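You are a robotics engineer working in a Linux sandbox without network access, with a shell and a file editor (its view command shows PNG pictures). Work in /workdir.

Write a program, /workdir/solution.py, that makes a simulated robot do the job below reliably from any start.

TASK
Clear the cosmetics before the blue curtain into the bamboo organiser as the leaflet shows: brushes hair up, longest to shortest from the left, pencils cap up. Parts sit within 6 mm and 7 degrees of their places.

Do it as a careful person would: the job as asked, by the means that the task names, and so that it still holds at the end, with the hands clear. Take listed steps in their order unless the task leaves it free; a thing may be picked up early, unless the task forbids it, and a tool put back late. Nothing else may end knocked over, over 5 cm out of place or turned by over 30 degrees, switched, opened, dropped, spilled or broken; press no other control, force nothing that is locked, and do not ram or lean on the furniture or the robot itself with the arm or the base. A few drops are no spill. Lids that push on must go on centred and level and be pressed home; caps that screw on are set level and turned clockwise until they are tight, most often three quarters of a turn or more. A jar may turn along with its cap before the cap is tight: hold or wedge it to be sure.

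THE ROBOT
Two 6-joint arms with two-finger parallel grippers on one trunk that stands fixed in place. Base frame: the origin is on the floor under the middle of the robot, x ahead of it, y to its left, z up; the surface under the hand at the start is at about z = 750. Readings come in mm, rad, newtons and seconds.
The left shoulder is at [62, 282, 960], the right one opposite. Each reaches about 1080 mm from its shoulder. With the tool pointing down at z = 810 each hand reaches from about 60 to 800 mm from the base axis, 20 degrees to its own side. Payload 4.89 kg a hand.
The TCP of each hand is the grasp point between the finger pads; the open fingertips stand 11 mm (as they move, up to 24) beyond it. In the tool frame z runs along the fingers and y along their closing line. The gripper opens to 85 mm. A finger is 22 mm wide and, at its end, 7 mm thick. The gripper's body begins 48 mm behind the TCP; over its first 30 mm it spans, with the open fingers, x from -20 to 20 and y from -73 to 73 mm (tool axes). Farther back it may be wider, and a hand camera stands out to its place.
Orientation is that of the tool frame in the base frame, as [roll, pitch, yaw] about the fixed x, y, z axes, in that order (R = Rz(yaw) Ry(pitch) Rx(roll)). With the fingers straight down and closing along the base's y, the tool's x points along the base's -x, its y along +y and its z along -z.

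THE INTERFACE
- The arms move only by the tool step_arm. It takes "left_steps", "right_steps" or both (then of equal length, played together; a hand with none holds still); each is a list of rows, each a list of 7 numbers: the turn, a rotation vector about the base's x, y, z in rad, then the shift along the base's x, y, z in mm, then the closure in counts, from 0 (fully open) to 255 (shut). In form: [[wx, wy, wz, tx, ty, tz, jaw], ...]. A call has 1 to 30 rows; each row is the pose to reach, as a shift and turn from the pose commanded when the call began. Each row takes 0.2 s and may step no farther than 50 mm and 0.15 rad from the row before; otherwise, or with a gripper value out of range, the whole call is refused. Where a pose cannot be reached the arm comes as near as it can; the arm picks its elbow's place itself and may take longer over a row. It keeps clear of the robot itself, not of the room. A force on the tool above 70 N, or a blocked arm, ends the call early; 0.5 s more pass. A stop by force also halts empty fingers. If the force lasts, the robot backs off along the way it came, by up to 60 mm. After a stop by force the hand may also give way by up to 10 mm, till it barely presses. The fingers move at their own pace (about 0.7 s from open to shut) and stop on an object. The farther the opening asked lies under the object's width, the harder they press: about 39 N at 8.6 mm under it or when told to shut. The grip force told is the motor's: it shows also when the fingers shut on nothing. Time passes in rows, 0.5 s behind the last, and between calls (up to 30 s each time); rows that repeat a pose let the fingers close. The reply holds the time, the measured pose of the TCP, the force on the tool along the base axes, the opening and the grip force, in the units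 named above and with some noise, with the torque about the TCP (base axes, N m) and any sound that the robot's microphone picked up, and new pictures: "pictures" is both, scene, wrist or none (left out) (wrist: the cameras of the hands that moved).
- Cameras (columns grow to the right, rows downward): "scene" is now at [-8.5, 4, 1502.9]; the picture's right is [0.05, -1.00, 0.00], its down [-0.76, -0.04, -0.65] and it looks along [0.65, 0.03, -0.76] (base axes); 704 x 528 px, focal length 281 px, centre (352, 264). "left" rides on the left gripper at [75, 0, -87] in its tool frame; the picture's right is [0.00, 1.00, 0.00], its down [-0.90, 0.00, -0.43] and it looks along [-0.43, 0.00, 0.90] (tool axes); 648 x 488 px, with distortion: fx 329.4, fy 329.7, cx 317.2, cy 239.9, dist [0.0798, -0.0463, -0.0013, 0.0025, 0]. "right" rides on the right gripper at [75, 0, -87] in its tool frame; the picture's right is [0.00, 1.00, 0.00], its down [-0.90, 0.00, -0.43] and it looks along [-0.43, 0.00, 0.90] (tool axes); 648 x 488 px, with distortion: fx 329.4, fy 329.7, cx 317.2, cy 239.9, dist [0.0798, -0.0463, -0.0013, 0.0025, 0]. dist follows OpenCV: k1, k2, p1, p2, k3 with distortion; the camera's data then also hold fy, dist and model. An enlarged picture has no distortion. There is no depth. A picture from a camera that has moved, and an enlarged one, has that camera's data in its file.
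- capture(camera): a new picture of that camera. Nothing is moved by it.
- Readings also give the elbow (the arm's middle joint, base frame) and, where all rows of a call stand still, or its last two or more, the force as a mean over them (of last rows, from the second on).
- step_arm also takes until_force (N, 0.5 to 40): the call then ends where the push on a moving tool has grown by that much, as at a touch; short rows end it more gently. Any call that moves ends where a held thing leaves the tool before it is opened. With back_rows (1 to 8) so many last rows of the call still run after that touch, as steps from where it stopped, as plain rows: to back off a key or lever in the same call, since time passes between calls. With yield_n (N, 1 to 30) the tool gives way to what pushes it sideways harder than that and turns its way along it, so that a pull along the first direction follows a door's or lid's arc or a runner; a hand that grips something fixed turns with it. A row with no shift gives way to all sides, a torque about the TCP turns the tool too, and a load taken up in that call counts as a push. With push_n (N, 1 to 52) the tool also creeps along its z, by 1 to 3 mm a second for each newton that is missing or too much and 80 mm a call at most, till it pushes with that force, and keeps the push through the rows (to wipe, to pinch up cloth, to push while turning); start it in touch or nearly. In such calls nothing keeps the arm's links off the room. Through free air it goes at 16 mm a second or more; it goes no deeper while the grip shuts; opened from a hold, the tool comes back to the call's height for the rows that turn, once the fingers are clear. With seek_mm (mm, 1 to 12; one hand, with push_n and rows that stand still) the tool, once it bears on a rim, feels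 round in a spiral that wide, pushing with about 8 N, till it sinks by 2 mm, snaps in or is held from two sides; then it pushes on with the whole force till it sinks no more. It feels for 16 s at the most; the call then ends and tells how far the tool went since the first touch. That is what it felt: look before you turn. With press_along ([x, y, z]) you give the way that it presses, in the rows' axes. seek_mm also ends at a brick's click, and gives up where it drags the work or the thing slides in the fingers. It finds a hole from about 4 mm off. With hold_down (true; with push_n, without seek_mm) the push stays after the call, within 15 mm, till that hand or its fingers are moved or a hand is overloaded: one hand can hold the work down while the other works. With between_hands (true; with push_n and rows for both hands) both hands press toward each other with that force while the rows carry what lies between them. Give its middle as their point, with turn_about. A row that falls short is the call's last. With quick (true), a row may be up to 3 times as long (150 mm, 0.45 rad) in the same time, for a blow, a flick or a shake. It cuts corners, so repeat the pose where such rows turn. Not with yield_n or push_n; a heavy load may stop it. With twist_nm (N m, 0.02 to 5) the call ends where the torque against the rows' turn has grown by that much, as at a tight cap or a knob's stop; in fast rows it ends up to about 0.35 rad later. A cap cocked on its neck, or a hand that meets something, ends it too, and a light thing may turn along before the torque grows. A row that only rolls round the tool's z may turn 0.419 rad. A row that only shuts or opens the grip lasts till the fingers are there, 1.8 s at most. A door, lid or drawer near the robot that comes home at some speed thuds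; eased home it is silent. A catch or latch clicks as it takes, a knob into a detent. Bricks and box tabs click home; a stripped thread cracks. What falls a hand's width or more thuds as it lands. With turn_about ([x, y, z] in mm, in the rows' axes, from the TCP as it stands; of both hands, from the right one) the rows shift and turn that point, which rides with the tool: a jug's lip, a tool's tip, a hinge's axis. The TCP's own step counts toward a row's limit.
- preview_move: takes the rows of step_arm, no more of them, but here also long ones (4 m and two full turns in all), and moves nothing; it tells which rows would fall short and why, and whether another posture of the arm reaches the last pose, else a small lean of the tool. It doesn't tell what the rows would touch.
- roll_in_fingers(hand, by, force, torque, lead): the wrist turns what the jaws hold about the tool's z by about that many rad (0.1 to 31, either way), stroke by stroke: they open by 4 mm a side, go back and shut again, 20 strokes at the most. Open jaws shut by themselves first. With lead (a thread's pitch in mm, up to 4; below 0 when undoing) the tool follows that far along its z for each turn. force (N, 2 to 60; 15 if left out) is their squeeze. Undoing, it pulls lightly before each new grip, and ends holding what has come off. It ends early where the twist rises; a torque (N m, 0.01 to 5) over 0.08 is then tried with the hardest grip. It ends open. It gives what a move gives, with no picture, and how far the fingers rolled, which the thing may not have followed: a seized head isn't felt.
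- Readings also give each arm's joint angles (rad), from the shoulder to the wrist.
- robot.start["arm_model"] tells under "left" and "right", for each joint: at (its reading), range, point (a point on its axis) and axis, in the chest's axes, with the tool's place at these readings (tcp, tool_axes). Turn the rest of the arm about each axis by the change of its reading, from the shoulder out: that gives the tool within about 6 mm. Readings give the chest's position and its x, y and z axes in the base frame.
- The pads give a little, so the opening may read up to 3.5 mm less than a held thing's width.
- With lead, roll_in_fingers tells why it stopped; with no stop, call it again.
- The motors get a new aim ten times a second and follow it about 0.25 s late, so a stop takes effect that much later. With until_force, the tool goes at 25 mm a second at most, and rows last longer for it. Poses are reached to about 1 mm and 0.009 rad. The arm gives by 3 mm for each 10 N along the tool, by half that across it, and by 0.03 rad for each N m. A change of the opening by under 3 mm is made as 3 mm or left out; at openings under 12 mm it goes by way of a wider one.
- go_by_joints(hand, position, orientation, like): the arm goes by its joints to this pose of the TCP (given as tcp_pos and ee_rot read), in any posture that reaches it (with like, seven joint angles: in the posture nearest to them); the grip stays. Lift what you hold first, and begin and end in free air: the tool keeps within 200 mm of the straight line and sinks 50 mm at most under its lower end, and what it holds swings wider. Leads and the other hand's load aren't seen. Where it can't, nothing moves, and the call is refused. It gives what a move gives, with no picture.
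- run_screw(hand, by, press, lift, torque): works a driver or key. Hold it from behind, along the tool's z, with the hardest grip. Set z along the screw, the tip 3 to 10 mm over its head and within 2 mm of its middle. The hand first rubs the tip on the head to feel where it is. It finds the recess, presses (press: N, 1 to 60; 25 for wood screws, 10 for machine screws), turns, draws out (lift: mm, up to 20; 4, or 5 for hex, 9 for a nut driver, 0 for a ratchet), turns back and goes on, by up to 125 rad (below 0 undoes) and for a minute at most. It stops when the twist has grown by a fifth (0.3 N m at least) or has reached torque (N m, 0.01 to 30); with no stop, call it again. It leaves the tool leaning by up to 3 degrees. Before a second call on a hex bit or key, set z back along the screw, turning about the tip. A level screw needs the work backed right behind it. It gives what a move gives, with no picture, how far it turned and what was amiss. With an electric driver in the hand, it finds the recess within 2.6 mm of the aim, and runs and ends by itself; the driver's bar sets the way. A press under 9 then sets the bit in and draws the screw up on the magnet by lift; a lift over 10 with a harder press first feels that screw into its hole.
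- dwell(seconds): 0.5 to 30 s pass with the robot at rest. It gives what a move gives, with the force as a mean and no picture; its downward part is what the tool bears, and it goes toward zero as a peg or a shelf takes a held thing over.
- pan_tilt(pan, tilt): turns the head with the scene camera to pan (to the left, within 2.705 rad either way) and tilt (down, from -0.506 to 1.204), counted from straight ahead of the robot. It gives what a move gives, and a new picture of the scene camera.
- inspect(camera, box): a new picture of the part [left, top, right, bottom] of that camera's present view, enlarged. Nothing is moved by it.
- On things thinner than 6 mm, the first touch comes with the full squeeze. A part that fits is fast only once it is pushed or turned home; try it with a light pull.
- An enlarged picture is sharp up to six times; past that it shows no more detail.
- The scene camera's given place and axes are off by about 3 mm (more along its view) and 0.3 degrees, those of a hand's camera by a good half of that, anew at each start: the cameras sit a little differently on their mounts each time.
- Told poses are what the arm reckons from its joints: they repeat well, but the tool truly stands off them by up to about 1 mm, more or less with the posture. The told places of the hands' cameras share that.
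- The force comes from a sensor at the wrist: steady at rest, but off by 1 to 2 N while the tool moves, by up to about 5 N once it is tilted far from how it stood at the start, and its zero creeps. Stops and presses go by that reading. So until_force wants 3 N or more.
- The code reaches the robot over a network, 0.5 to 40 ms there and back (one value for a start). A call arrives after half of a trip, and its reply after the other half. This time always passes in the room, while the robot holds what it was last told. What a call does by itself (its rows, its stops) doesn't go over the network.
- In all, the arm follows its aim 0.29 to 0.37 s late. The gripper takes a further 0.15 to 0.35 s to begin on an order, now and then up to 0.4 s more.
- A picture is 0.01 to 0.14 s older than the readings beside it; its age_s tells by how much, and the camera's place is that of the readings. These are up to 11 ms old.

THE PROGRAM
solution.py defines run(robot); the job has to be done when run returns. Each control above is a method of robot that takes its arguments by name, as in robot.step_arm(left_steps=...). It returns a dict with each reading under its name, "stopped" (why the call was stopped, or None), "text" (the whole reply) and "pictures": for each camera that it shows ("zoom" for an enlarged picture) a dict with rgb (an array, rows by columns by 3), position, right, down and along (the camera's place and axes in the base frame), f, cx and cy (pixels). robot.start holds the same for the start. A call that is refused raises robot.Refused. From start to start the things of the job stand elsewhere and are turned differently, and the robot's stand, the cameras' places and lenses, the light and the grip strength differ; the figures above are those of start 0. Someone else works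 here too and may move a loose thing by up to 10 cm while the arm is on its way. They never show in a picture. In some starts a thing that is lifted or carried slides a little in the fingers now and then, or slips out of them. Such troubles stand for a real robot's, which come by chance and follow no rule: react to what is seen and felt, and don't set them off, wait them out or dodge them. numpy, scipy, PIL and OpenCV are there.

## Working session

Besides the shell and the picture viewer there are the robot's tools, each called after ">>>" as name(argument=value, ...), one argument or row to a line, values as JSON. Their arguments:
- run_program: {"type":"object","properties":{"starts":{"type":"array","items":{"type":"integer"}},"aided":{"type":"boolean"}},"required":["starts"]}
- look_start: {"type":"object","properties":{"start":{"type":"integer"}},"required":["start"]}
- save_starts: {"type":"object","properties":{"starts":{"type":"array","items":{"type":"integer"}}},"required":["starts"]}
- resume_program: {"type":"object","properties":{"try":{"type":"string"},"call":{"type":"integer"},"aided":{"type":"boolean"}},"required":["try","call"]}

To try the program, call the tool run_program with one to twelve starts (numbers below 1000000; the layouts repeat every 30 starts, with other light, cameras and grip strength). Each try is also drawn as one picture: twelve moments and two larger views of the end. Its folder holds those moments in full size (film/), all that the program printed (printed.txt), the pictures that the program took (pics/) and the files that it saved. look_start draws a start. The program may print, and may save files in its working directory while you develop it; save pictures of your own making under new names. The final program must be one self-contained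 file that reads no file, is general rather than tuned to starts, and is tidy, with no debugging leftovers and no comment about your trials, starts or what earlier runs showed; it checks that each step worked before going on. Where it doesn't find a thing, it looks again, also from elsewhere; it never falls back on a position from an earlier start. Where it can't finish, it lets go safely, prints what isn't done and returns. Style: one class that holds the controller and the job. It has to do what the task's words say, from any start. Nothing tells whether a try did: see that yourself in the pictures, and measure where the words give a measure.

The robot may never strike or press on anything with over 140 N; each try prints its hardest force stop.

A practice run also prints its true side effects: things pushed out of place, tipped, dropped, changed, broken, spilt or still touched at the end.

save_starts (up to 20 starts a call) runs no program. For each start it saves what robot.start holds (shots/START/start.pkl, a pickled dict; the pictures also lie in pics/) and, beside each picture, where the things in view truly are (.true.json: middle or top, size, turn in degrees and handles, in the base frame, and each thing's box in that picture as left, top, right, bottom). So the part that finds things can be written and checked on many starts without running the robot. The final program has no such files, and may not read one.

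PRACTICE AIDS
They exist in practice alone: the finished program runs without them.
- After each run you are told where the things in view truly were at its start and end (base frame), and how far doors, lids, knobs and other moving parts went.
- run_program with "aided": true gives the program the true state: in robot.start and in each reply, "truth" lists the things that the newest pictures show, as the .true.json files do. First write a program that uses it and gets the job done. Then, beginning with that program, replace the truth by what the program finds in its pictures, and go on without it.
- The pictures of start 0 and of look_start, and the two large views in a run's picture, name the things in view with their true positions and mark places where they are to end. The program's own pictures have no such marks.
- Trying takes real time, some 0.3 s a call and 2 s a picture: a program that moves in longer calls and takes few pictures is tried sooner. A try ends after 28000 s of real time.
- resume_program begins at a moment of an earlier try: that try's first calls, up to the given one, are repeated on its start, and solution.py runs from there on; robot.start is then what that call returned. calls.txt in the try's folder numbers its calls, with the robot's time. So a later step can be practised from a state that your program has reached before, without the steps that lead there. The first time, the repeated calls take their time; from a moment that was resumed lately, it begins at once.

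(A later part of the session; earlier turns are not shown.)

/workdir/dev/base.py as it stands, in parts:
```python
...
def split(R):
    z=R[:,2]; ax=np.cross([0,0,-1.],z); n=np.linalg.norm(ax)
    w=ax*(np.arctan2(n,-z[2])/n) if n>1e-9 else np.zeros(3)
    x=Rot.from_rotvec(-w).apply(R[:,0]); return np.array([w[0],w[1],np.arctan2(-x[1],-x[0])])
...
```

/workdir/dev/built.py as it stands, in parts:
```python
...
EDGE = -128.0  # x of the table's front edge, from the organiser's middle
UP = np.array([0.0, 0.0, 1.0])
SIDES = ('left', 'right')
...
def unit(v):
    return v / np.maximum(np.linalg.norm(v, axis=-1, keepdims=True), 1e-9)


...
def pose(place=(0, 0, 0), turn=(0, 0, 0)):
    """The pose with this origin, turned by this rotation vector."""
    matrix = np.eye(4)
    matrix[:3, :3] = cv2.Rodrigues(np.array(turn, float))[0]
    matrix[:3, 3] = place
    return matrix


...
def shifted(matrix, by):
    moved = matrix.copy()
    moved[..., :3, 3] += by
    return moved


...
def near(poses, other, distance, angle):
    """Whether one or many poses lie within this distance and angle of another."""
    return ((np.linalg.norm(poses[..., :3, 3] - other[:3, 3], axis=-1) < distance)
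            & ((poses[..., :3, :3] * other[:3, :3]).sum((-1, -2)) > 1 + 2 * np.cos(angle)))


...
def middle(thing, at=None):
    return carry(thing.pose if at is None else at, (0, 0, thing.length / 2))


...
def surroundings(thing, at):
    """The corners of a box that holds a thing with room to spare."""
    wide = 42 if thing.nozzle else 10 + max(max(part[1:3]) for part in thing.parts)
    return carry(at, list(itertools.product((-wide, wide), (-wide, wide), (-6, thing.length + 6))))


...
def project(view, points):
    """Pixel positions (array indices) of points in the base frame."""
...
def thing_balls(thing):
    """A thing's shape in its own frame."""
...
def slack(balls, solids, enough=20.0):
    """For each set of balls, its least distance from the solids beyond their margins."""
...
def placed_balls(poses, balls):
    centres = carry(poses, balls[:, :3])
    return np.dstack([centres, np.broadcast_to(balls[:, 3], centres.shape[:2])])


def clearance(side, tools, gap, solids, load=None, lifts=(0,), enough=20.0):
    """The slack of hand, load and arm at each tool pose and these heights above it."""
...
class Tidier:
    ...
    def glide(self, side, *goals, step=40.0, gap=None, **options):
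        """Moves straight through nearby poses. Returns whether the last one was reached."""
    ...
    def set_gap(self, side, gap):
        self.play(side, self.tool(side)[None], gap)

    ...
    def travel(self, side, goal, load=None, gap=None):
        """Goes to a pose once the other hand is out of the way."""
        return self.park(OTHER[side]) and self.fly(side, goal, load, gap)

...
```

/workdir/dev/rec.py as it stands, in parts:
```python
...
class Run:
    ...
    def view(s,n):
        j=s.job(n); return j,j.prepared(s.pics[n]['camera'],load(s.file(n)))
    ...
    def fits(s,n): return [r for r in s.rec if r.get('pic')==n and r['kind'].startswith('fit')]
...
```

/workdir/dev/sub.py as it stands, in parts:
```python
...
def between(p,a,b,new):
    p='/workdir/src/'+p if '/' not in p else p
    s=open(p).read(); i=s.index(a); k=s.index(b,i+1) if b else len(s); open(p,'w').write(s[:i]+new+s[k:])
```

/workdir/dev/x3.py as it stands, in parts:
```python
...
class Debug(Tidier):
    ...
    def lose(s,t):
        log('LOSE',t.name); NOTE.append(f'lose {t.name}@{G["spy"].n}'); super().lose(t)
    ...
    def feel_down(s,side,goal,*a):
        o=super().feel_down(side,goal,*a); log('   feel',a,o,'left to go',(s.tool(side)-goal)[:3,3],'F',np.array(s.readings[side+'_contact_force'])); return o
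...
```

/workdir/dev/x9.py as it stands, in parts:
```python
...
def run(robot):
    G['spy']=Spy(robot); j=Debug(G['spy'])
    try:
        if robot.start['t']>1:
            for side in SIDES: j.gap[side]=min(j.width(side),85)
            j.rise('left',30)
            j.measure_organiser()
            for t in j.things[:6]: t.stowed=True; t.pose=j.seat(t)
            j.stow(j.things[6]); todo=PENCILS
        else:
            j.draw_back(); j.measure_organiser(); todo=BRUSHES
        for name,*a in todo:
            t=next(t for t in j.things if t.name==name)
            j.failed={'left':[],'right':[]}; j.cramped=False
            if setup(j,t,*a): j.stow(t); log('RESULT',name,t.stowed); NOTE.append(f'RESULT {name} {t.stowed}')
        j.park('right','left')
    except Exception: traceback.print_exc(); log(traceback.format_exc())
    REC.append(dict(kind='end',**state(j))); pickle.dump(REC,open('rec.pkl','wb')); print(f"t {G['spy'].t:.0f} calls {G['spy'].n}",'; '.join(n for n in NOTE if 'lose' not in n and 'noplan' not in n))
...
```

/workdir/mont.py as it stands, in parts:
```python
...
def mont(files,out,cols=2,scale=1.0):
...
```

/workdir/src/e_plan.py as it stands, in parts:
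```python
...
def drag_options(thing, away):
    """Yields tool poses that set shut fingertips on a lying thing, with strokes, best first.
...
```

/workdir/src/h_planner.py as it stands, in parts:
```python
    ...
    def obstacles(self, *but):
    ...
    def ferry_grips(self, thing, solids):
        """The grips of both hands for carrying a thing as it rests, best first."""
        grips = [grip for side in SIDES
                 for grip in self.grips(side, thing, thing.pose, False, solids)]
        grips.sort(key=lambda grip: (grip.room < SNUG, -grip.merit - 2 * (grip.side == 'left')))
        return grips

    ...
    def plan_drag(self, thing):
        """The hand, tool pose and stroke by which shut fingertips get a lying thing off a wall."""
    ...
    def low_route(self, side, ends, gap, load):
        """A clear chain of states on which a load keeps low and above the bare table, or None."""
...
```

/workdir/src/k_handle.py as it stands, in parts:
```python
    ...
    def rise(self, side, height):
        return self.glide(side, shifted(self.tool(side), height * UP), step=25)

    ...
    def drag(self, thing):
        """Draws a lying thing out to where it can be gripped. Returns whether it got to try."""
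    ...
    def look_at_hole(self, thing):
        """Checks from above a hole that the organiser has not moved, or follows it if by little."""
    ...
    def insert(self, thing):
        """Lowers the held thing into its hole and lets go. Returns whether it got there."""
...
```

```bash
cd /workdir; python3 - <<'E'
import sys; sys.path.insert(0,'dev')
from sub import sub, between
between('src/h_planner.py','    def plan_drag(','    def low_route(','''    def plan_drag(self, thing):
        """The hand, tool pose and stroke that draw out a lying thing if no grip fits, or None."""
        solids = self.obstacles(thing)
        if not thing.lies or self.ferry_grips(thing, solids):
            return None
        across = unit(np.cross(thing.pose[:3, 2], UP))
        aside = np.array([shifted(thing.pose, way * across) for way in (15, -15)])
        rooms = slack(placed_balls(aside, thing_balls(thing)), solids[1:])
        options = drag_options(thing, across if rooms[0] > rooms[1] else -across)
        for (tool, stroke), side in itertools.product(options, SIDES):
            on_table = middle(thing)[0] + stroke[0] > self.home[0, 3] + EDGE + 25
            untried = not any(near(tool, tried, 3, 0.05) for tried in self.failed[side])
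            room = clearance(side, [tool, shifted(tool, stroke)], 0, solids[1:], lifts=(0, 25, 60))
            if on_table and untried and room.min() > 0:
                return side, tool, stroke
        return None

''')
between('src/k_handle.py','    def drag(self','    def look_at_hole(','''    def drag(self, thing):
        """Draws a lying thing off a wall with shut fingertips. Returns whether it got to try."""
        plan = self.plan_drag(thing)
        if not plan:
            return False
        side, tool, stroke = plan
        self.failed[side].append(tool)  # so that it is not repeated if it achieves nothing
        if self.travel(side, shifted(tool, 60 * UP), gap=13):
            self.set_gap(side, 0)
            if not self.feel_down(side, shifted(tool, 4 * UP), 4.5, 4.0):
                self.feel_down(side, shifted(tool, -3 * UP), 0.8)
                self.glide(side, shifted(self.tool(side), stroke), step=2, push_n=7)
            self.rise(side, 60)
            self.set_gap(side, 13)
            self.lose(thing)
        return True

''')
E
awk 'length>100' src/*.py; diff -r /tmp/src_035 src | grep -c '^[<>]'; sed -i 's/j.stow(j.things\[6\]); todo=PENCILS/j.stow(j.things[6]); todo=PENCILS[:1]/' dev/x9.py; dev/build.sh dev/x3.py dev/x9.py
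```

```text
50
```

>>> resume_program(
  try="035_start251",
  call=324,
  aided=true,
)

```text
start 251: the program ran to its end; ended at 1094 s after 288 calls; force stops 0; side effects: none; picture: runs/044_start251/film.png
truly, at the start (base frame, mm): bamboo organiser middle [612.0, 315.0, 783.0], turned -90.0 degrees; face cream jar middle [768.0, -124.0, 770.0], turned -79.0 degrees; cleansing balm jar middle [759.0, -197.0, 767.0], turned -99.0 degrees; face powder jar middle [560.0, -452.0, 769.0], turned 148.0 degrees; foundation bottle middle [742.0, -68.0, 777.0], turned -84.0 degrees; toner bottle middle [690.0, -459.0, 827.0], turned 169.0 degrees; lotion pump bottle middle [781.0, -389.0, 822.0], turned -90.0 degrees; lip balm middle [615.0, -14.0, 757.0], turned 179.0 degrees; eyeliner pen middle [571.0, -157.0, 754.0], turned -59.0 degrees; eyebrow pencil middle [682.0, 112.0, 755.0], turned 58.0 degrees; lip liner middle [594.0, -55.0, 754.0], turned 180.0 degrees; powder brush middle [656.0, -154.0, 757.0], turned 119.0 degrees; eyeliner brush middle [654.0, 33.0, 753.0], turned -37.0 degrees; eyebrow brush middle [699.0, -31.0, 756.0], turned -85.0 degrees; blush brush middle [711.0, -309.0, 757.0], turned 158.0 degrees; lip brush middle [594.0, -325.0, 753.0], turned 130.0 degrees
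truly, at the end (base frame, mm): bamboo organiser middle [612.0, 315.0, 783.0], turned -90.0 degrees; face cream jar middle [768.0, -124.0, 770.0], turned -79.0 degrees; cleansing balm jar middle [759.0, -197.0, 767.0], turned -99.0 degrees; face powder jar middle [560.0, -452.0, 769.0], turned 148.0 degrees; foundation bottle middle [742.0, -68.0, 777.0], turned -84.0 degrees; toner bottle middle [690.0, -459.0, 827.0], turned 169.0 degrees; lotion pump bottle middle [781.0, -389.0, 822.0], turned -90.0 degrees; lip balm middle [639.0, 310.0, 792.0], turned 135.0 degrees; eyeliner pen middle [572.0, 196.0, 787.0], turned 95.0 degrees; eyebrow pencil middle [584.0, -5.0, 755.0], turned 87.0 degrees; lip liner middle [594.0, -55.0, 754.0], turned 180.0 degrees; powder brush middle [694.0, 320.0, 847.0], turned 180.0 degrees; eyeliner brush middle [692.0, 288.0, 842.0], turned -170.0 degrees; eyebrow brush middle [689.0, 257.0, 841.0], turned 180.0 degrees; blush brush middle [690.0, 226.0, 837.0], turned -150.0 degrees; lip brush middle [687.0, 192.0, 831.0], turned -151.0 degrees
t 1094 calls 288 insert eyeliner pen failed@216; RESULT eyeliner pen False
```

```bash
cd /workdir; grep -E "DRAGPLAN|RESULT|INSERT" runs/044_start251/log.txt | sed 's/array//g' | cut -c1-170
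```

```text
  61  655.6 DRAGPLAN lip balm at [ -45.5 -185.9  757.3] heading 5 ('left', ([555.2, 131. , 788.1,  94.4,  -0. ,   0. ]), ([  2.4, -27.9,   0. ])) 0.3s
 112  767.9 INSERT lip balm True w 20.9 85.3
 170  885.5 DRAGPLAN eyeliner pen at [ -29.2 -178.9  754.5] heading -0 ('left', ([583.2, 131. , 782.6,  89.5,  -0. ,   0. ]), ([ -0., -12.,   0.])) 0.3s
 187  928.5 DRAGPLAN eyeliner pen at [ -29.2 -190.9  754.5] heading -0 ('right', ([583.2, 131. , 782.6,  89.4,  -0. ,   0. ]), ([ -0.1, -36. ,   0. ])) 0.2s
 216  997.8 INSERT eyeliner pen False w 0.0 12.8
 287 1091.1 RESULT eyeliner pen False
```

```bash
cd /workdir; awk '($1>=61 && $1<=116) || ($1>=200 && $1<=222)' runs/044_start251/log.txt | grep -v "fit_resting.*False" | sed 's/array//g' | cut -c1-190
```

```text
  61  655.6 SURVEY  None w 85.3 85.3
  61  655.6 PLAN lip balm -> None 8.7s
  61  655.6 PLAN lip balm -> None 8.6s
  61  655.6 DRAGPLAN lip balm at [ -45.5 -185.9  757.3] heading 5 ('left', ([555.2, 131. , 788.1,  94.4,  -0. ,   0. ]), ([  2.4, -27.9,   0. ])) 0.3s
  65  687.4    feel (4.5, 4.0) False left to go [0.1 0.1 0.4] F [-1.2 -0.2 -0.1]
  66  689.9    stop stopped in row 10 (left hand): the force on the tool changed by as muc [] [554.8 131.2 787.2] [-0.4 -0.2  0.7] 0.0
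  66  689.9    feel (0.8,) True left to go [-0.4  0.2  2.1] F [-0.4 -0.2  0.7]
  69  696.3 LOSE lip balm
  69  696.3 DRAG lip balm True w 12.8 85.3
  75  701.1 search 1 found ['lip balm'] missing []
  77  706.2    fit_resting lip balm (8, True) d [-0.  -0.4  0. ] score 0.75 share 1.00 true-est [-2.8 -0.8  0. ] tilt 90 yaw 93.0
  78  706.2    cap_evidence lip balm 1.64
  78  706.2 SURVEY  None w 84.7 85.3
  78  706.2 PLAN lip balm -> ('lip balm', 'left', 'room 8.0 gap 24', ([574.7, 102.2, 774.9,   3.2,   0. ,   0. ]), ([582.6,  -5.1, 757. ])) 0.4s
  84  716.5    feel (4.5, 4.0) False left to go [0.  0.  0.3] F [-0.8 -0.1 -0.2]
  85  718.7    stop stopped in row 8 (left hand): the force on the tool changed by as much [] [576.2 102.3 773.7] [-1.2 -0.2  0. ] 23.2
  85  718.7    feel (0.8,) True left to go [0.1 0.  2.8] F [-1.2 -0.2  0. ]
  87  721.0 GRASP lip balm True w 13.6 85.3
  89  724.5    feel (5.0, 6.0) False left to go [ 0.4 -0.1  0.2] F [-0.8  0.2 -0.5]
  90  726.6    feel (2.5, 4.0) False left to go [ 0.  -0.2 -0.3] F [-0.7  0.5 -0.2]
  91  729.2    stop stopped in row 10 (left hand): the force on the tool changed by as muc [] [588.6  -5.4 775. ] [-0.8 -0.2  0.6] 13.6
  91  729.2    feel (0.8,) True left to go [ 0.1 -0.2  5.1] F [-0.8 -0.2  0.6]
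  94  732.8 LAY_DOWN lip balm None w 23.5 85.3
  94  732.8 PLAN lip balm -> ('lip balm', 'left', 'room 8.0 gap 24', ([615.2,  -5.1, 777.2,   0. , -28.5,   0. ]), None) 0.1s
 100  743.6    feel (4.5, 4.0) False left to go [-0.2  0.3 -0.1] F [-1.  -1.4  0.5]
 101  746.0    stop stopped in row 9 (left hand): the force on the tool changed by as much [] [614.4  -4.3 776.2] [-0.9 -1.   1.5] 24.1
 101  746.0    feel (0.8,) True left to go [-0.3  0.1  3. ] F [-0.9 -1.   1.5]
 103  748.2 GRASP lip balm True w 13.6 85.3
 106  756.2    feel (5.0, 6.0) False left to go [ 0.4  0.1 -0.1] F [-0.8  0.9 -1.5]
 107  756.2    organiser [ 0.1 -0.2  0. ] yaw 0.3 sup 0.89 [612.6 314.7  -0.3]
 109  761.2    feel (1.2, 4.0) False left to go [-0.3  0.1 -0.5] F [-0.9  1.3 -1.5]
 110  763.3    feel (4.0, 7.0) False left to go [0.5 0.2 0.1] F [-0.9  1.3 -1.1]
 111  766.1    stop stopped in row 11 (left hand): the force on the tool changed by as muc [] [617.9 309.8 828.1] [-1.1  0.9 -0.4] 13.6
 111  766.1    feel (0.8, 3.0) True left to go [-0.4 -0.1  9.3] F [-1.1  0.9 -0.4]
 112  767.9    RELEASE lip balm foot [-0.3 -0.   1.3] lean [-0.1 -0. ]
 112  767.9 INSERT lip balm True w 20.9 85.3
 114  769.4    fit_leaning lip balm  d [ 0.   0.6 -0. ] score 0.39 share 1.00 true-est [ 0.5 -0.5 -2.2] tilt 0 yaw 135.0
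 114  769.4 WITHDRAW lip balm None w 20.9 85.3
 114  769.4 SETUP eyeliner pen -30 9 0
 203  975.1 search 1 found ['eyeliner pen'] missing []
 205  980.4    fit_resting eyeliner pen (8, True) d [-0.   1.4  3.2] score 0.60 share 1.00 true-est [-3.9  0.2  0.8] tilt 90 yaw -12.0
 206  980.4    cap_evidence eyeliner pen 1.833
 206  980.4 SURVEY  None w 85.3 12.8
 206  980.4 PLAN eyeliner pen -> ('eyeliner pen', 'left', 'room 8.0 gap 18', ([615.7,  87.6, 777.2,  -0.1, -20.5,   0. ]), None) 0.0s
 212  990.4    feel (4.5, 4.0) False left to go [ 0.3 -0.1 -0.3] F [-1.3 -0.3  0.3]
 213  992.4    stop stopped in row 7 (left hand): the force on the tool changed by as much [] [616.2  87.3 776.4] [-0.8 -0.2 -0.1] 18.0
 213  992.4    feel (0.8,) True left to go [0.3 0.  3.2] F [-0.8 -0.2 -0.1]
 215  994.7 GRASP eyeliner pen True w 8.4 12.8
 216  997.8    stop stopped in row 12 (left hand): the held thing left the tool; the comma [] [576.3 214.4 873.8] [-0.6  0.3 -2.4] 0.0
 216  997.8 INSERT eyeliner pen False w 0.0 12.8
 217  998.8 LOSE eyeliner pen
 217  998.8 LAY_DOWN eyeliner pen None w 0.0 12.8
 217  998.8 PUT_ASIDE eyeliner pen None w 0.0 12.8
```

View /workdir/runs/044_start251/film.png

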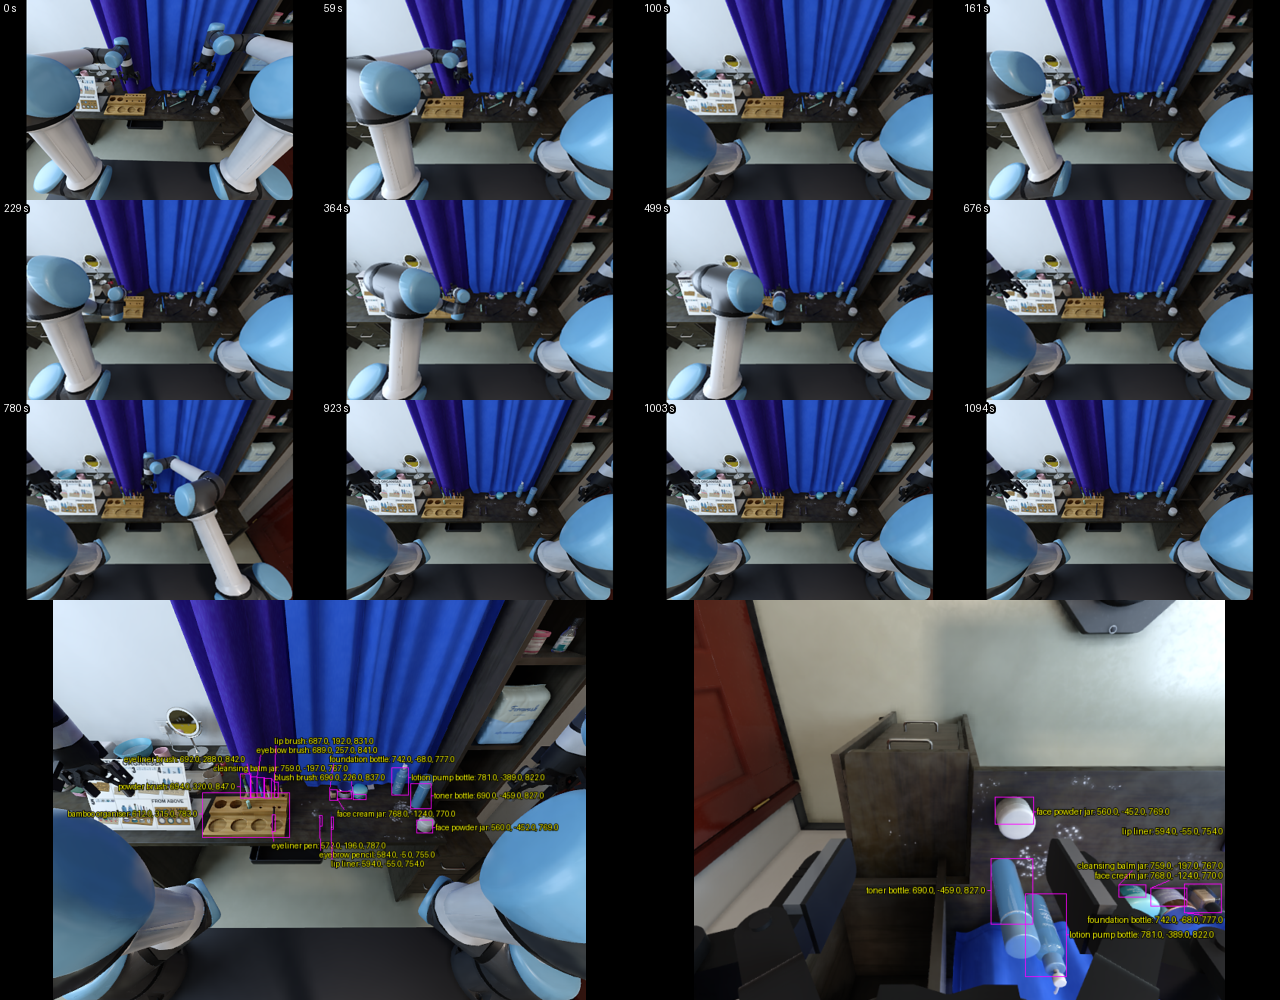

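```bash
cd /workdir; awk '($1>=77 && $1<=114)' runs/044_start251/log.txt | grep "fit_" | sed 's/array//g' | cut -c1-150; cat dev/rec.py | head -40
```

```text
  77  706.2    fit_resting lip balm (8, True) d [-0.  -0.4  0. ] score 0.75 share 1.00 true-est [-2.8 -0.8  0. ] tilt 90 yaw 93.0
  78  706.2    fit_resting lip balm (1.5, False) d [-0.   1.1 -0.5] score 0.50 share 1.00 true-est [-2.2 -1.9  0. ] tilt 90 yaw 93.0
  78  706.2    fit_resting lip balm (7, False) d [-0.   1.1 -0.5] score 0.50 share 1.00 true-est [-2.2 -1.9  0. ] tilt 90 yaw 93.0
  80  709.9    fit_resting lip balm (8, False) d [0.  0.2 0.6] score 0.57 share 1.00 true-est [-2.9 -2.2  0. ] tilt 90 yaw 93.0
  81  709.9    fit_resting lip balm (1.5, False) d [ 0.  -0.3  0.8] score 0.47 share 1.00 true-est [-3.7 -2.   0. ] tilt 90 yaw 93.0
  81  709.9    fit_resting lip balm (7, False) d [ 0.  -0.3  0.8] score 0.47 share 1.00 true-est [-3.7 -2.   0. ] tilt 90 yaw 93.0
  96  737.1    fit_resting lip balm (8, False) d [-0.   1.7  0.1] score 0.58 share 1.00 true-est [-3.8 -1.6  0. ] tilt 90 yaw 90.0
  97  737.1    fit_resting lip balm (1.5, False) d [-0.  -0.7 -0.6] score 0.49 share 1.00 true-est [-3.1 -0.9  0. ] tilt 90 yaw 90.0
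  97  737.1    fit_resting lip balm (7, False) d [-0.  -0.7 -0.6] score 0.49 share 1.00 true-est [-3.1 -0.9  0. ] tilt 90 yaw 90.0
 114  769.4    fit_leaning lip balm  d [ 0.   0.6 -0. ] score 0.39 share 1.00 true-est [ 0.5 -0.5 -2.2] tilt 0 yaw 135.0
from lib import *
import pickle
class Run:
    def __init__(s,run):
        s.dir=run if '/' in run else glob.glob(f'/workdir/runs/{run}*')[0]; s.rec=pickle.load(open(s.dir+'/rec.pkl','rb'))
        s.pics={r['n']:r for r in s.rec if r['kind']=='pic'}
        calls=[int(l.split()[0]) for l in open(s.dir+'/calls.txt') if l.split()[0].isdigit() and l.split()[3] in ('capture','inspect','pan_tilt')]
        s.files=dict(zip(calls,sorted(glob.glob(s.dir+'/pics/*.png'),key=lambda f:int(os.path.basename(f).split('_')[0]))[3:]))
    def file(s,n): return s.files[n]
    def job(s,r):
        r=s.pics[r] if not isinstance(r,dict) else r
        class R: start=r['readings']
        j=Tidier(R); j.site,j.home,j.mount=r['site'],r['home'],r['mount']
        for t in j.things: t.pose,t.held,t.stowed,t.measured=r['things'][t.name]
        j.by={t.name:t for t in j.things}; return j
    def view(s,n):
        j=s.job(n); return j,j.prepared(s.pics[n]['camera'],load(s.file(n)))
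    def im(s,n,g=.65,k=1):
        im=gam(load(s.file(n))['rgb'],g)[:,:,::-1].copy()
        return im if k==1 else cv2.resize(im,None,fx=k,fy=k,interpolation=cv2.INTER_CUBIC)
    def fits(s,n): return [r for r in s.rec if r.get('pic')==n and r['kind'].startswith('fit')]
    def show(s,n,k=1,only=None):
        j,v=s.view(n); im=s.im(n,k=k)
        for r in s.fits(n):
            if only and r['name']!=only or r['kind']=='fit_resting' and r['args'][1]==3 and not only: continue
            draw(im,v,j.by[r['name']],r['out'][0],(0,255,255),k)
        cv2.putText(im,str(n),(4,16),0,.55,(255,255,255)); return im
    def true(s,n,name):
        T=s.pics[n]['truth']; T=T.get('things') if isinstance(T,dict) else T
        return next((x for x in T or [] if x['name']==name),None)
if __name__=='__main__':
    R=Run(sys.argv[1]); ns=[int(a) for a in sys.argv[2:]]; mont([R.show(n) for n in ns],'/workdir/pics/a.png',min(3,len(ns)))
```

```bash
cd /workdir; export OMP_NUM_THREADS=1; cat > dev/m12.py <<'E'
from rec import *
R=Run('044_start251'); R2=Run('038_start251')
ims=[]
def crop(R,n,name='lip balm'):
    j,v=R.view(n); t=j.by[name]; at=[r for r in R.fits(n) if r['name']==name][0]['out'][0]
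    p=project(v,surroundings(t,at)); c=(p.min(0)+p.max(0))/2; h=(p.max(0)-p.min(0)).max()/2
    im=R.im(n,g=1.0); M=np.float32([[200/h,0,200-c[0]*200/h],[0,200/h,200-c[1]*200/h]])
    o=cv2.warpAffine(im,M,(400,400),flags=cv2.INTER_CUBIC); cv2.putText(o,str(n),(4,16),0,.55,(0,255,255)); return o
ims=[crop(R,n) for n in (78,97,114)]
ns=[r['pic'] for r in R2.rec if r.get('name')=='lip balm' and r['kind'].startswith('fit')]
ims+=[crop(R2,n) for n in (78,97,133)]
mont(ims,'/workdir/pics/a.png',3)
E
cd dev; python3 m12.py
```

```text
Traceback (most recent call last):
  File "/workdir/dev/m12.py", line 9, in <module>
    ims=[crop(R,n) for n in (78,97,114)]
         ~~~~^^^^^
  File "/workdir/dev/m12.py", line 5, in crop
    j,v=R.view(n); t=j.by[name]; at=[r for r in R.fits(n) if r['name']==name][0]['out'][0]
        ~~~~~~^^^
  File "/workdir/dev/rec.py", line 17, in view
    j=s.job(n); return j,j.prepared(s.pics[n]['camera'],load(s.file(n)))
                                                             ~~~~~~^^^
  File "/workdir/dev/rec.py", line 9, in file
    def file(s,n): return s.files[n]
                          ~~~~~~~^^^
KeyError: 78
```

View /workdir/pics/a.png

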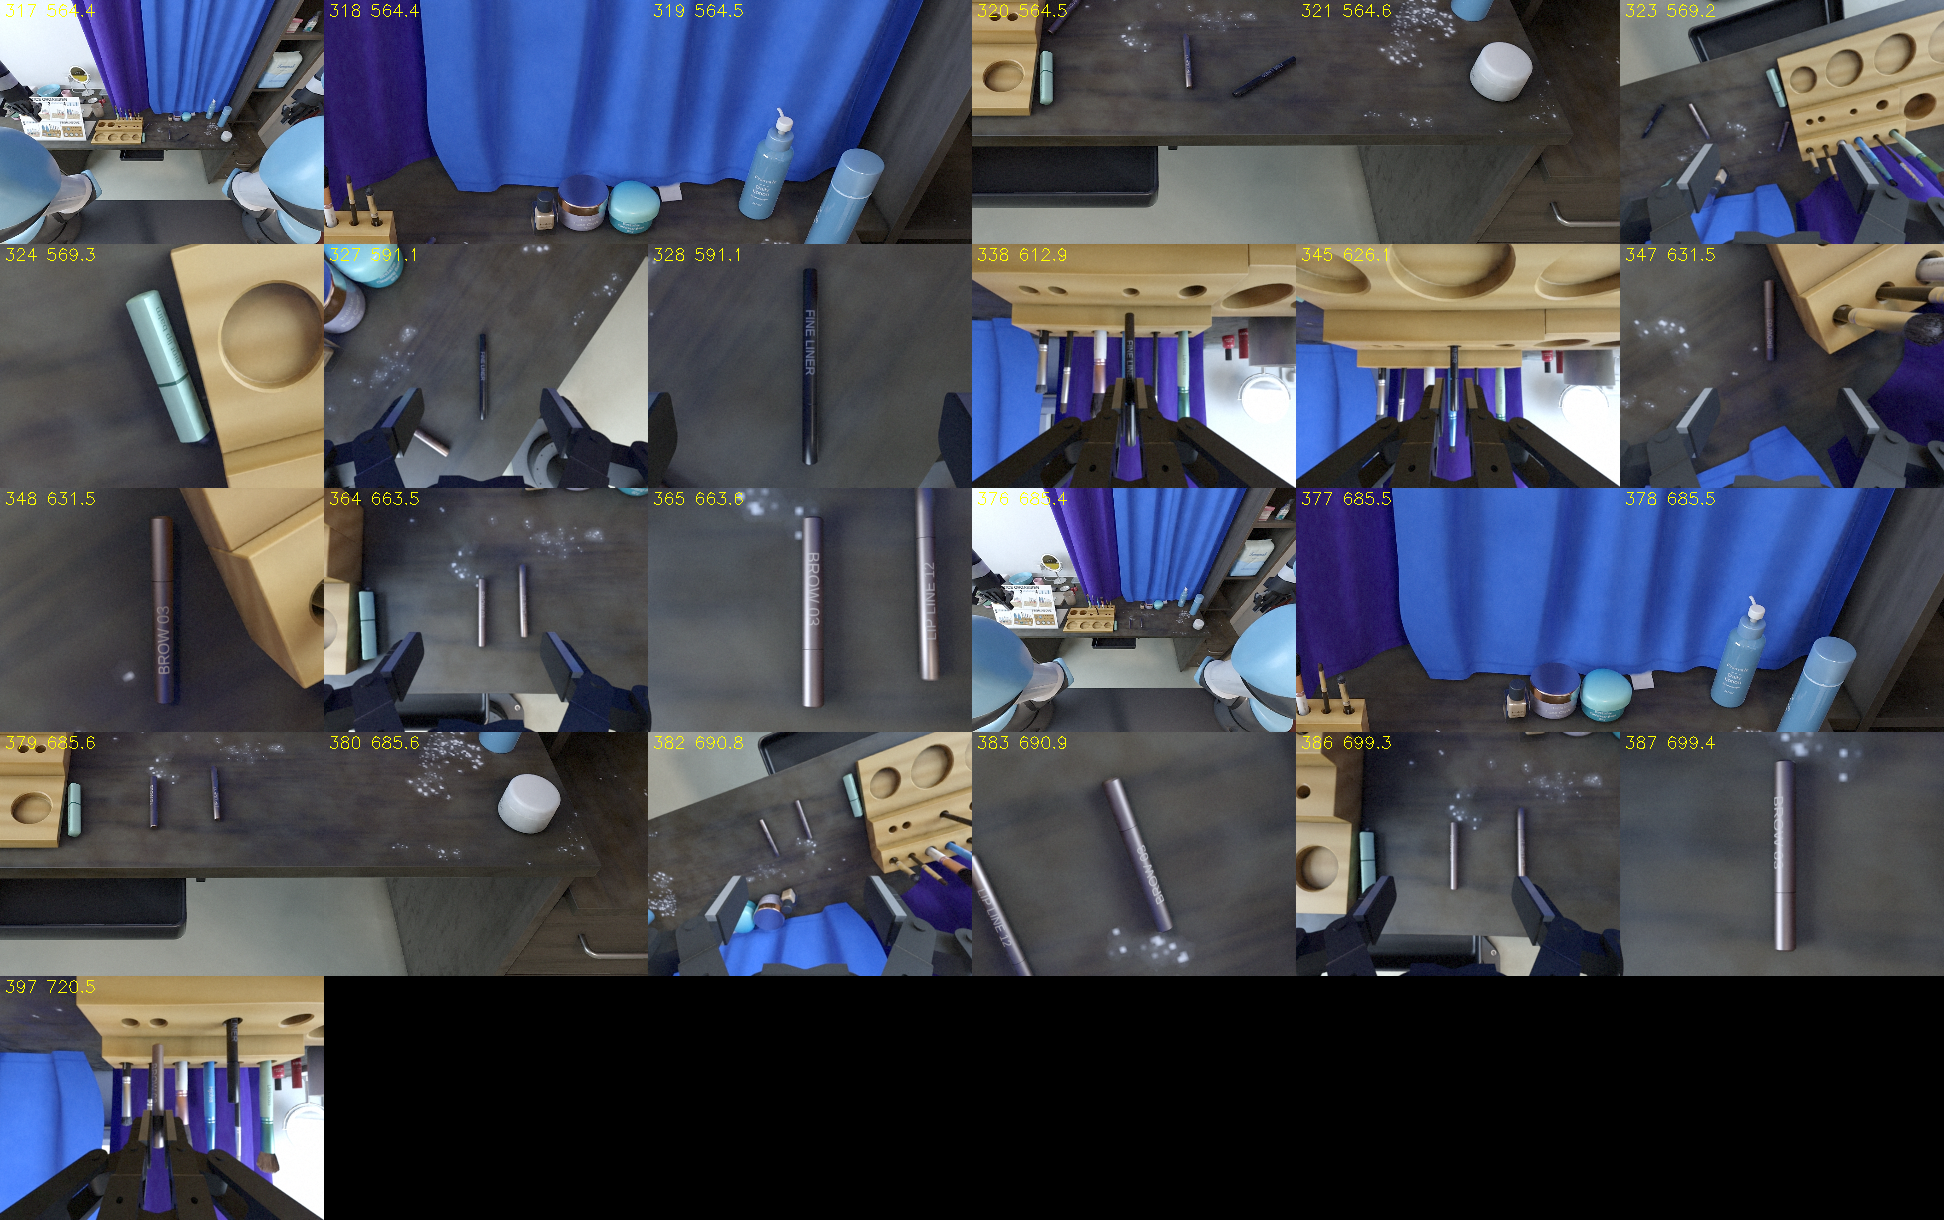

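```bash
cd /workdir; export OMP_NUM_THREADS=1; ls runs/044_start251/pics | head -5; ls runs/044_start251/pics/*.png | wc -l; head -3 runs/044_start251/calls.txt; grep -c -E "capture|inspect|pan_tilt" runs/044_start251/calls.txt; python3 - <<'E'
import re
s=open('/workdir/dev/m12.py').read()
s=s.replace("ims=[]\n","""def fix(R):
    rows=[l.split() for l in open(R.dir+'/calls.txt') if l.split()[0].isdigit()]
    calls=[int(r[0]) for r in rows if r[3] in ('capture','inspect','pan_tilt') and int(r[0])>324]
    fs=sorted(glob.glob(R.dir+'/pics/*.png'),key=lambda f:int(os.path.basename(f).split('_')[0]))[-len(calls):]
    R.files=dict(zip([c-324 for c in calls],fs))
fix(R); fix(R2)
""")
open('/workdir/dev/m12.py','w').write(s)
E
cd dev; python3 m12.py && cp ../pics/a.png ../pics/b.png
```

```text
369_zoom.json
369_zoom.png
372_scene.json
372_scene.png
373_zoom.json
122
1 2.8 s step_arm
2 5.5 s step_arm
3 8.5 s step_arm
217
```

View /workdir/pics/b.png

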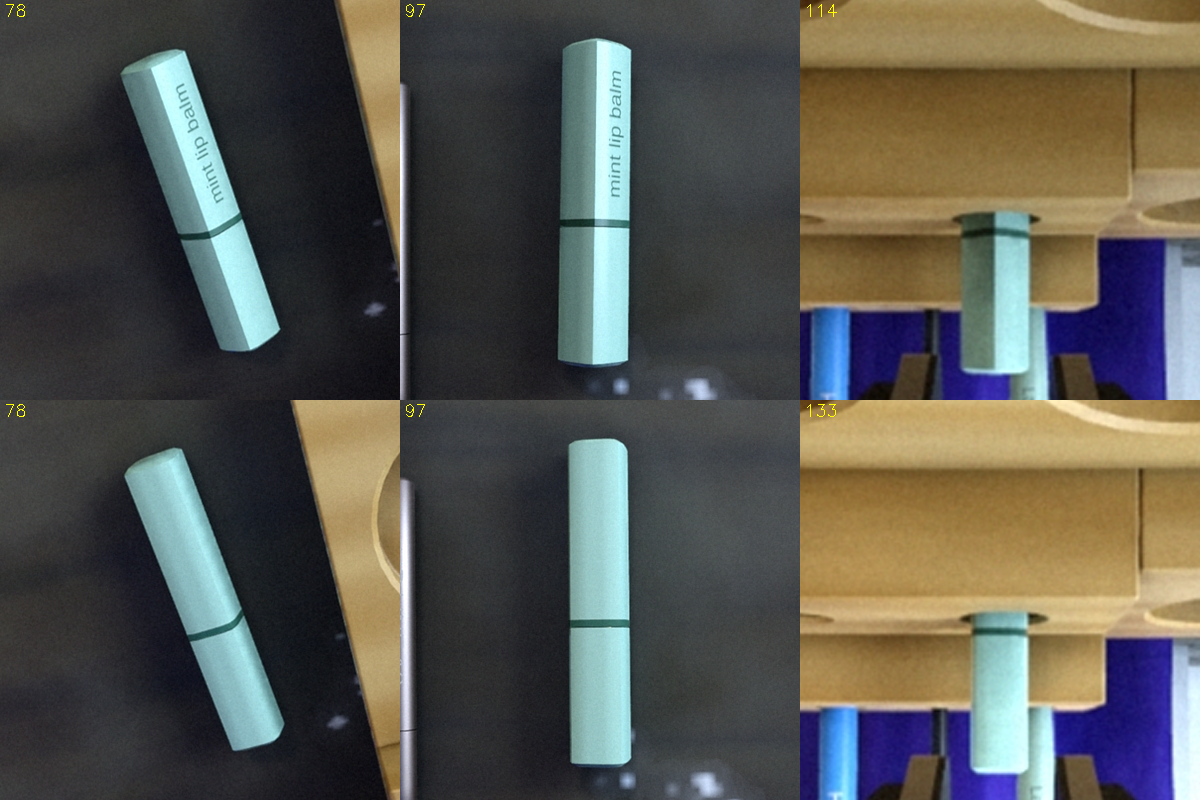

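```bash
cd /workdir; grep -n "^def \|^class " src/ca_see.py; sed -n '/^class Thing/,/^def /p;/^def section/,/^def hide_thing/p' src/ca_see.py | head -120; sed -n '/^def fit_pose/,/^def fit_leaning/p;/^def fit_resting/,/^def /p;/^def turned_right/,/^def /p;/^def cap_evidence/,/^def /p' src/ca_see.py
```

```text
5:def project(view, points):
18:def sample(image, pixels):
26:def make_view(picture):
40:def remounted(view, mount):
46:def hide(view, points):
55:def hide_thing(view, thing, at):
59:def hide_organiser(view, site):
64:def hide_hand(view, tool, gap):
73:def section(thing, radius):
84:def mesh(thing):
100:def outline(thing, eye):
124:def edge_scores(view, thing, poses):
142:def fit_outline(view, thing, pose_of, *stages):
162:class Thing:
182:def tint_maps(view, grid):
207:def probes(thing):
246:def blend(scores, sizes):
253:def search_table(view, maps, thing, grid):
296:def scan_table(views, thing, grid):
311:def skin(view, thing, at, along, radius):
319:def ferrule_shift(view, thing, at, reach):
329:def ferrule_width(view, thing, at):
339:def fit_resting(view, thing, at, span, any_turn=True):
366:def fit_leaning(view, thing, at, way=None):
383:def fit_held(view, thing, tool):
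405:def overlap(thing, at, other, other_at):
413:def reversed_pose(thing, at):
418:def candidates(view, maps, thing, grid):
429:def identify(views, group, grid):
445:def cap_evidence(view, thing, at):
459:def nozzle_turn(view, thing, at):
476:def turned_right(view, thing, at):
def section(thing, radius):
    """The outline of a thing's cross-section where it has this radius."""
    angles = np.linspace(0, 2 * np.pi, 48, endpoint=False)
    ring = np.column_stack([np.cos(angles), np.sin(angles)])
    if thing.square and radius > 0.7 * thing.parts[0][1]:
        ring /= (ring ** 8).sum(1, keepdims=True) ** (1 / 8)
    if radius > thing.parts[0][2]:
        ring *= 1 + thing.lobes * np.cos(3 * angles)[:, None]
    return radius * ring


def mesh(thing):
    """A thing's visible surface as rings of points, and which of the rings show as lines."""
    knots, tints, low = [(0.0, 0.0)], [], 0.0
    for high, r_low, r_high, tint in thing.looks:
        for knot in (low, r_low), (high, r_high):
            if knot != knots[-1]:
                knots.append(knot)
                tints.append(tint)
        low = high
    knots.append((low, 0.0))
    tints.append(tints[-1])
    ways = unit(np.diff(knots, axis=0))
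    lines = ((ways[1:] * ways[:-1]).sum(1) < 0.6) | (np.array(tints[1:]) != np.array(tints[:-1]))
    return np.array([np.column_stack([section(thing, r), np.full(48, s)]) for s, r in knots]), lines


def outline(thing, eye):
    """The edges that a thing shows to an eye in its own frame: middles and vectors."""
    rings, lines = thing.mesh
    onward = np.roll(rings, -1, 1)
    normals = np.cross(onward[:-1] - rings[1:], onward[1:] - rings[:-1])
    faces = (normals * (eye - rings[1:])).sum(-1) > 0
    across = (faces[1:] != faces[:-1]) | (faces[1:] & lines[:, None])
    pieces = [np.stack([rings[1:-1], onward[1:-1]], 2)[across][::2 if thing.lies else 1]]
    for k, j in zip(*np.nonzero(faces != np.roll(faces, 1, 1))):
        count = int(np.linalg.norm(rings[k + 1, j] - rings[k, j]) / 4) + 2
        line = np.linspace(rings[k, j], rings[k + 1, j], count)
        pieces.append(np.stack([line[:-1], line[1:]], 1))
    pieces = np.concatenate(pieces)
    points = pieces.mean(1)
    lowest = thing.depth if thing.stowed else -1
    seen = (points[:, 2] > lowest) & (points[:, 2] < thing.firm + 0.1)
    for ring in rings[1:-1]:
        share = (ring[0, 2] - points[:, 2]) / (eye[2] - points[:, 2] + 1e-6)
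        crossing = points[:, :2] + share[:, None] * (eye[:2] - points[:, :2])
        inner = np.linalg.norm(ring[:, :2], axis=1).min()
        seen &= (share < 1e-3) | (share > 1) | (np.linalg.norm(crossing, axis=1) > inner - 0.3)
    return points[seen], (pieces[:, 1] - pieces[:, 0])[seen]


def edge_scores(view, thing, poses):
    """For each pose, how well the thing's outline lies on edges (0 to 1); the share in view."""
    centre = poses[len(poses) // 2]
    points, vectors = outline(thing, carry(np.linalg.inv(centre), view.eye))
    along = project(view, carry(centre, points + vectors / 2)) - project(
        view, carry(centre, points - vectors / 2))
    weights = np.linalg.norm(along, axis=1)
    tx, ty = unit(along).T
    pixels = project(view, carry(poses, points))
    edges = sample(view.edges, pixels)
    across = (edges * np.column_stack([ty * ty, -2 * tx * ty, tx * tx])).sum(-1)
    strength = np.sqrt(np.maximum(2 * across - edges[..., 0] - edges[..., 2], 0))
    free = sample(view.free, pixels)
    seen = free[len(poses) // 2] @ weights
    evidence = (strength / (strength + 0.06) - PRESENT) * free  # what is hidden tells nothing
    return PRESENT + evidence @ weights / max(seen, 0.2 * weights.sum()), seen / weights.sum()


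def fit_outline(view, thing, pose_of, *stages):
    """Searches the parameters of pose_of (in mm), within the spans of one stage after the other.

    Returns the pose with the best outline, its score and the share of the outline in view.
    """
    reach = np.max(stages, 0).astype(float)
    best = np.zeros(len(reach))
    distance = np.linalg.norm(middle(thing, pose_of(best[None])[0]) - view.eye)
    step = max(1.3 * distance / view.fx, 0.55)
    rounds = [(np.array(spans), step) for spans in stages]
    rounds += [(np.minimum(reach, step), step / 2), (np.minimum(reach, step / 3), step / 6)]
    for spans, step in rounds:
        axes = [step * np.arange(-count, count + 1) for count in np.ceil(spans / step - 1e-6)]
        trials = best + np.array(list(itertools.product(*axes)))
        scores, share = edge_scores(view, thing, pose_of(trials))
        pick = np.argmax(scores - 0.01 * ((trials / (reach + 1e-6)) ** 2).sum(1))
        best = trials[pick]
    return pose_of(best[None])[0], scores[pick], share


class Thing:
class Thing:
    """One of the cosmetics: its row of THINGS, and what is known of it now."""
    """One of the cosmetics: its row of THINGS, and what is known of it now."""


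    square, lobes, turns, slant = False, 0.0, 0, ()
    square, lobes, turns, slant = False, 0.0, 0, ()
    rest = seam = ferrule = nozzle = lean = None
    rest = seam = ferrule = nozzle = lean = None


    def __init__(self, name):
    def __init__(self, name):
        self.name, self.looks = name, THINGS[name]['parts']
        self.name, self.looks = name, THINGS[name]['parts']
        vars(self).update(THINGS[name])
        vars(self).update(THINGS[name])
        self.length, self.lies, self.mesh = self.parts[-1][0], self.rest is not None, mesh(self)
        self.length, self.lies, self.mesh = self.parts[-1][0], self.rest is not None, mesh(self)
        self.tall = self.length > 100 and not self.lies
        self.tall = self.length > 100 and not self.lies
        self.firm = self.looks[-2 if 'brush' in name else -1][0]  # where a brush's hair begins
        self.firm = self.looks[-2 if 'brush' in name else -1][0]  # where a brush's hair begins
        self.depth = self.hole[2] - FLOOR
        self.depth = self.hole[2] - FLOOR
        self.pose = None  # where it rests, if that is known
        self.pose = None  # where it rests, if that is known
        self.held = None  # its pose in the tool frame while it is carried
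        self.held = None  # its pose in the tool frame while it is carried
        self.measured = False  # whether a hand's camera has made out its place and turn
def fit_resting(view, thing, at, span, any_turn=True):
    """Refines the pose of a thing on the table. Returns it, its score and the share in view."""
    centre, way = middle(thing, at), unit(at[:3, 2 if thing.lies else 0] * (1, 1, 0))
    lever = thing.length / 2 if thing.lies else 3.0 if thing.lobes else 12.0

    def pose_of(rows):
        turns = flat_poses(rows / lever)
        along = turns[:, :3, :3] @ way if thing.lies else way
        turns[:, :3, 3] = centre + rows[:, :1] * along + rows[:, 1:2] * np.cross(UP, way)
        return turns @ shifted(at, -centre)

    if thing.ferrule:
        at = fit_outline(view, thing, pose_of, (0, span, span))[0]
        way = unit(at[:3, 2] * (1, 1, 0))
        at = shifted(at, way * ferrule_shift(view, thing, at, 5 * span))
        centre = middle(thing, at)
        return fit_outline(view, thing, pose_of, (0, 1.5, 1.5))
    if thing.lies:
        return fit_outline(view, thing, pose_of, (0, span, span), (2.5 * span, 0, 0), (1, 1, 1))
    if not (thing.lobes or thing.square):
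        return fit_outline(view, thing, pose_of, (span, span, 0))
    if not any_turn:
        return fit_outline(view, thing, pose_of, (span, span, 0), (1, 1, 1))
    turn = 1.05 if thing.lobes else 0.8
    return fit_outline(view, thing, pose_of, (span, span, 0), (2.5, 2.5, turn * lever), (1, 1, 1))


def fit_leaning(view, thing, at, way=None):
def cap_evidence(view, thing, at):
    """Above 0 where a pencil's print lies toward this pose's foot and its seam toward the top."""
    along = np.linspace(0, thing.length, 4 * int(thing.length) + 1)
    strip = sample(view.log, skin(view, thing, at, along, thing.parts[0][1])).mean(2)
    strip = cv2.GaussianBlur(strip, (0, 0), 1.2)
    busy = np.abs(np.gradient(strip, axis=1)).mean(0)
    groove = np.median(cv2.blur(strip, (15, 1)) - strip, 0)
    printed, seam = np.abs(along / thing.length - 0.3) < 0.11, np.abs(along - thing.seam) < 2
    print_ratio = np.log(np.median(busy[printed]) / np.median(busy[printed[::-1]]))
    if abs(print_ratio) > 0.5:
        return print_ratio
    return 10 * (groove[seam].max() - groove[seam[::-1]].max())


def nozzle_turn(view, thing, at):
def turned_right(view, thing, at):
    """A resting thing's pose with its cap, nozzle or front the right way round, or None."""
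    if thing.seam:
        evidence = cap_evidence(view, thing, at)
        return None if abs(evidence) < 0.1 else at if evidence > 0 else reversed_pose(thing, at)
    if thing.nozzle:
        turn = nozzle_turn(view, thing, at)
        return None if turn is None else at @ spin(turn)
    if thing.square:
        return at @ spin(-np.pi / 2 * np.round(heading(thing, at) / (np.pi / 2)))
    return at
```

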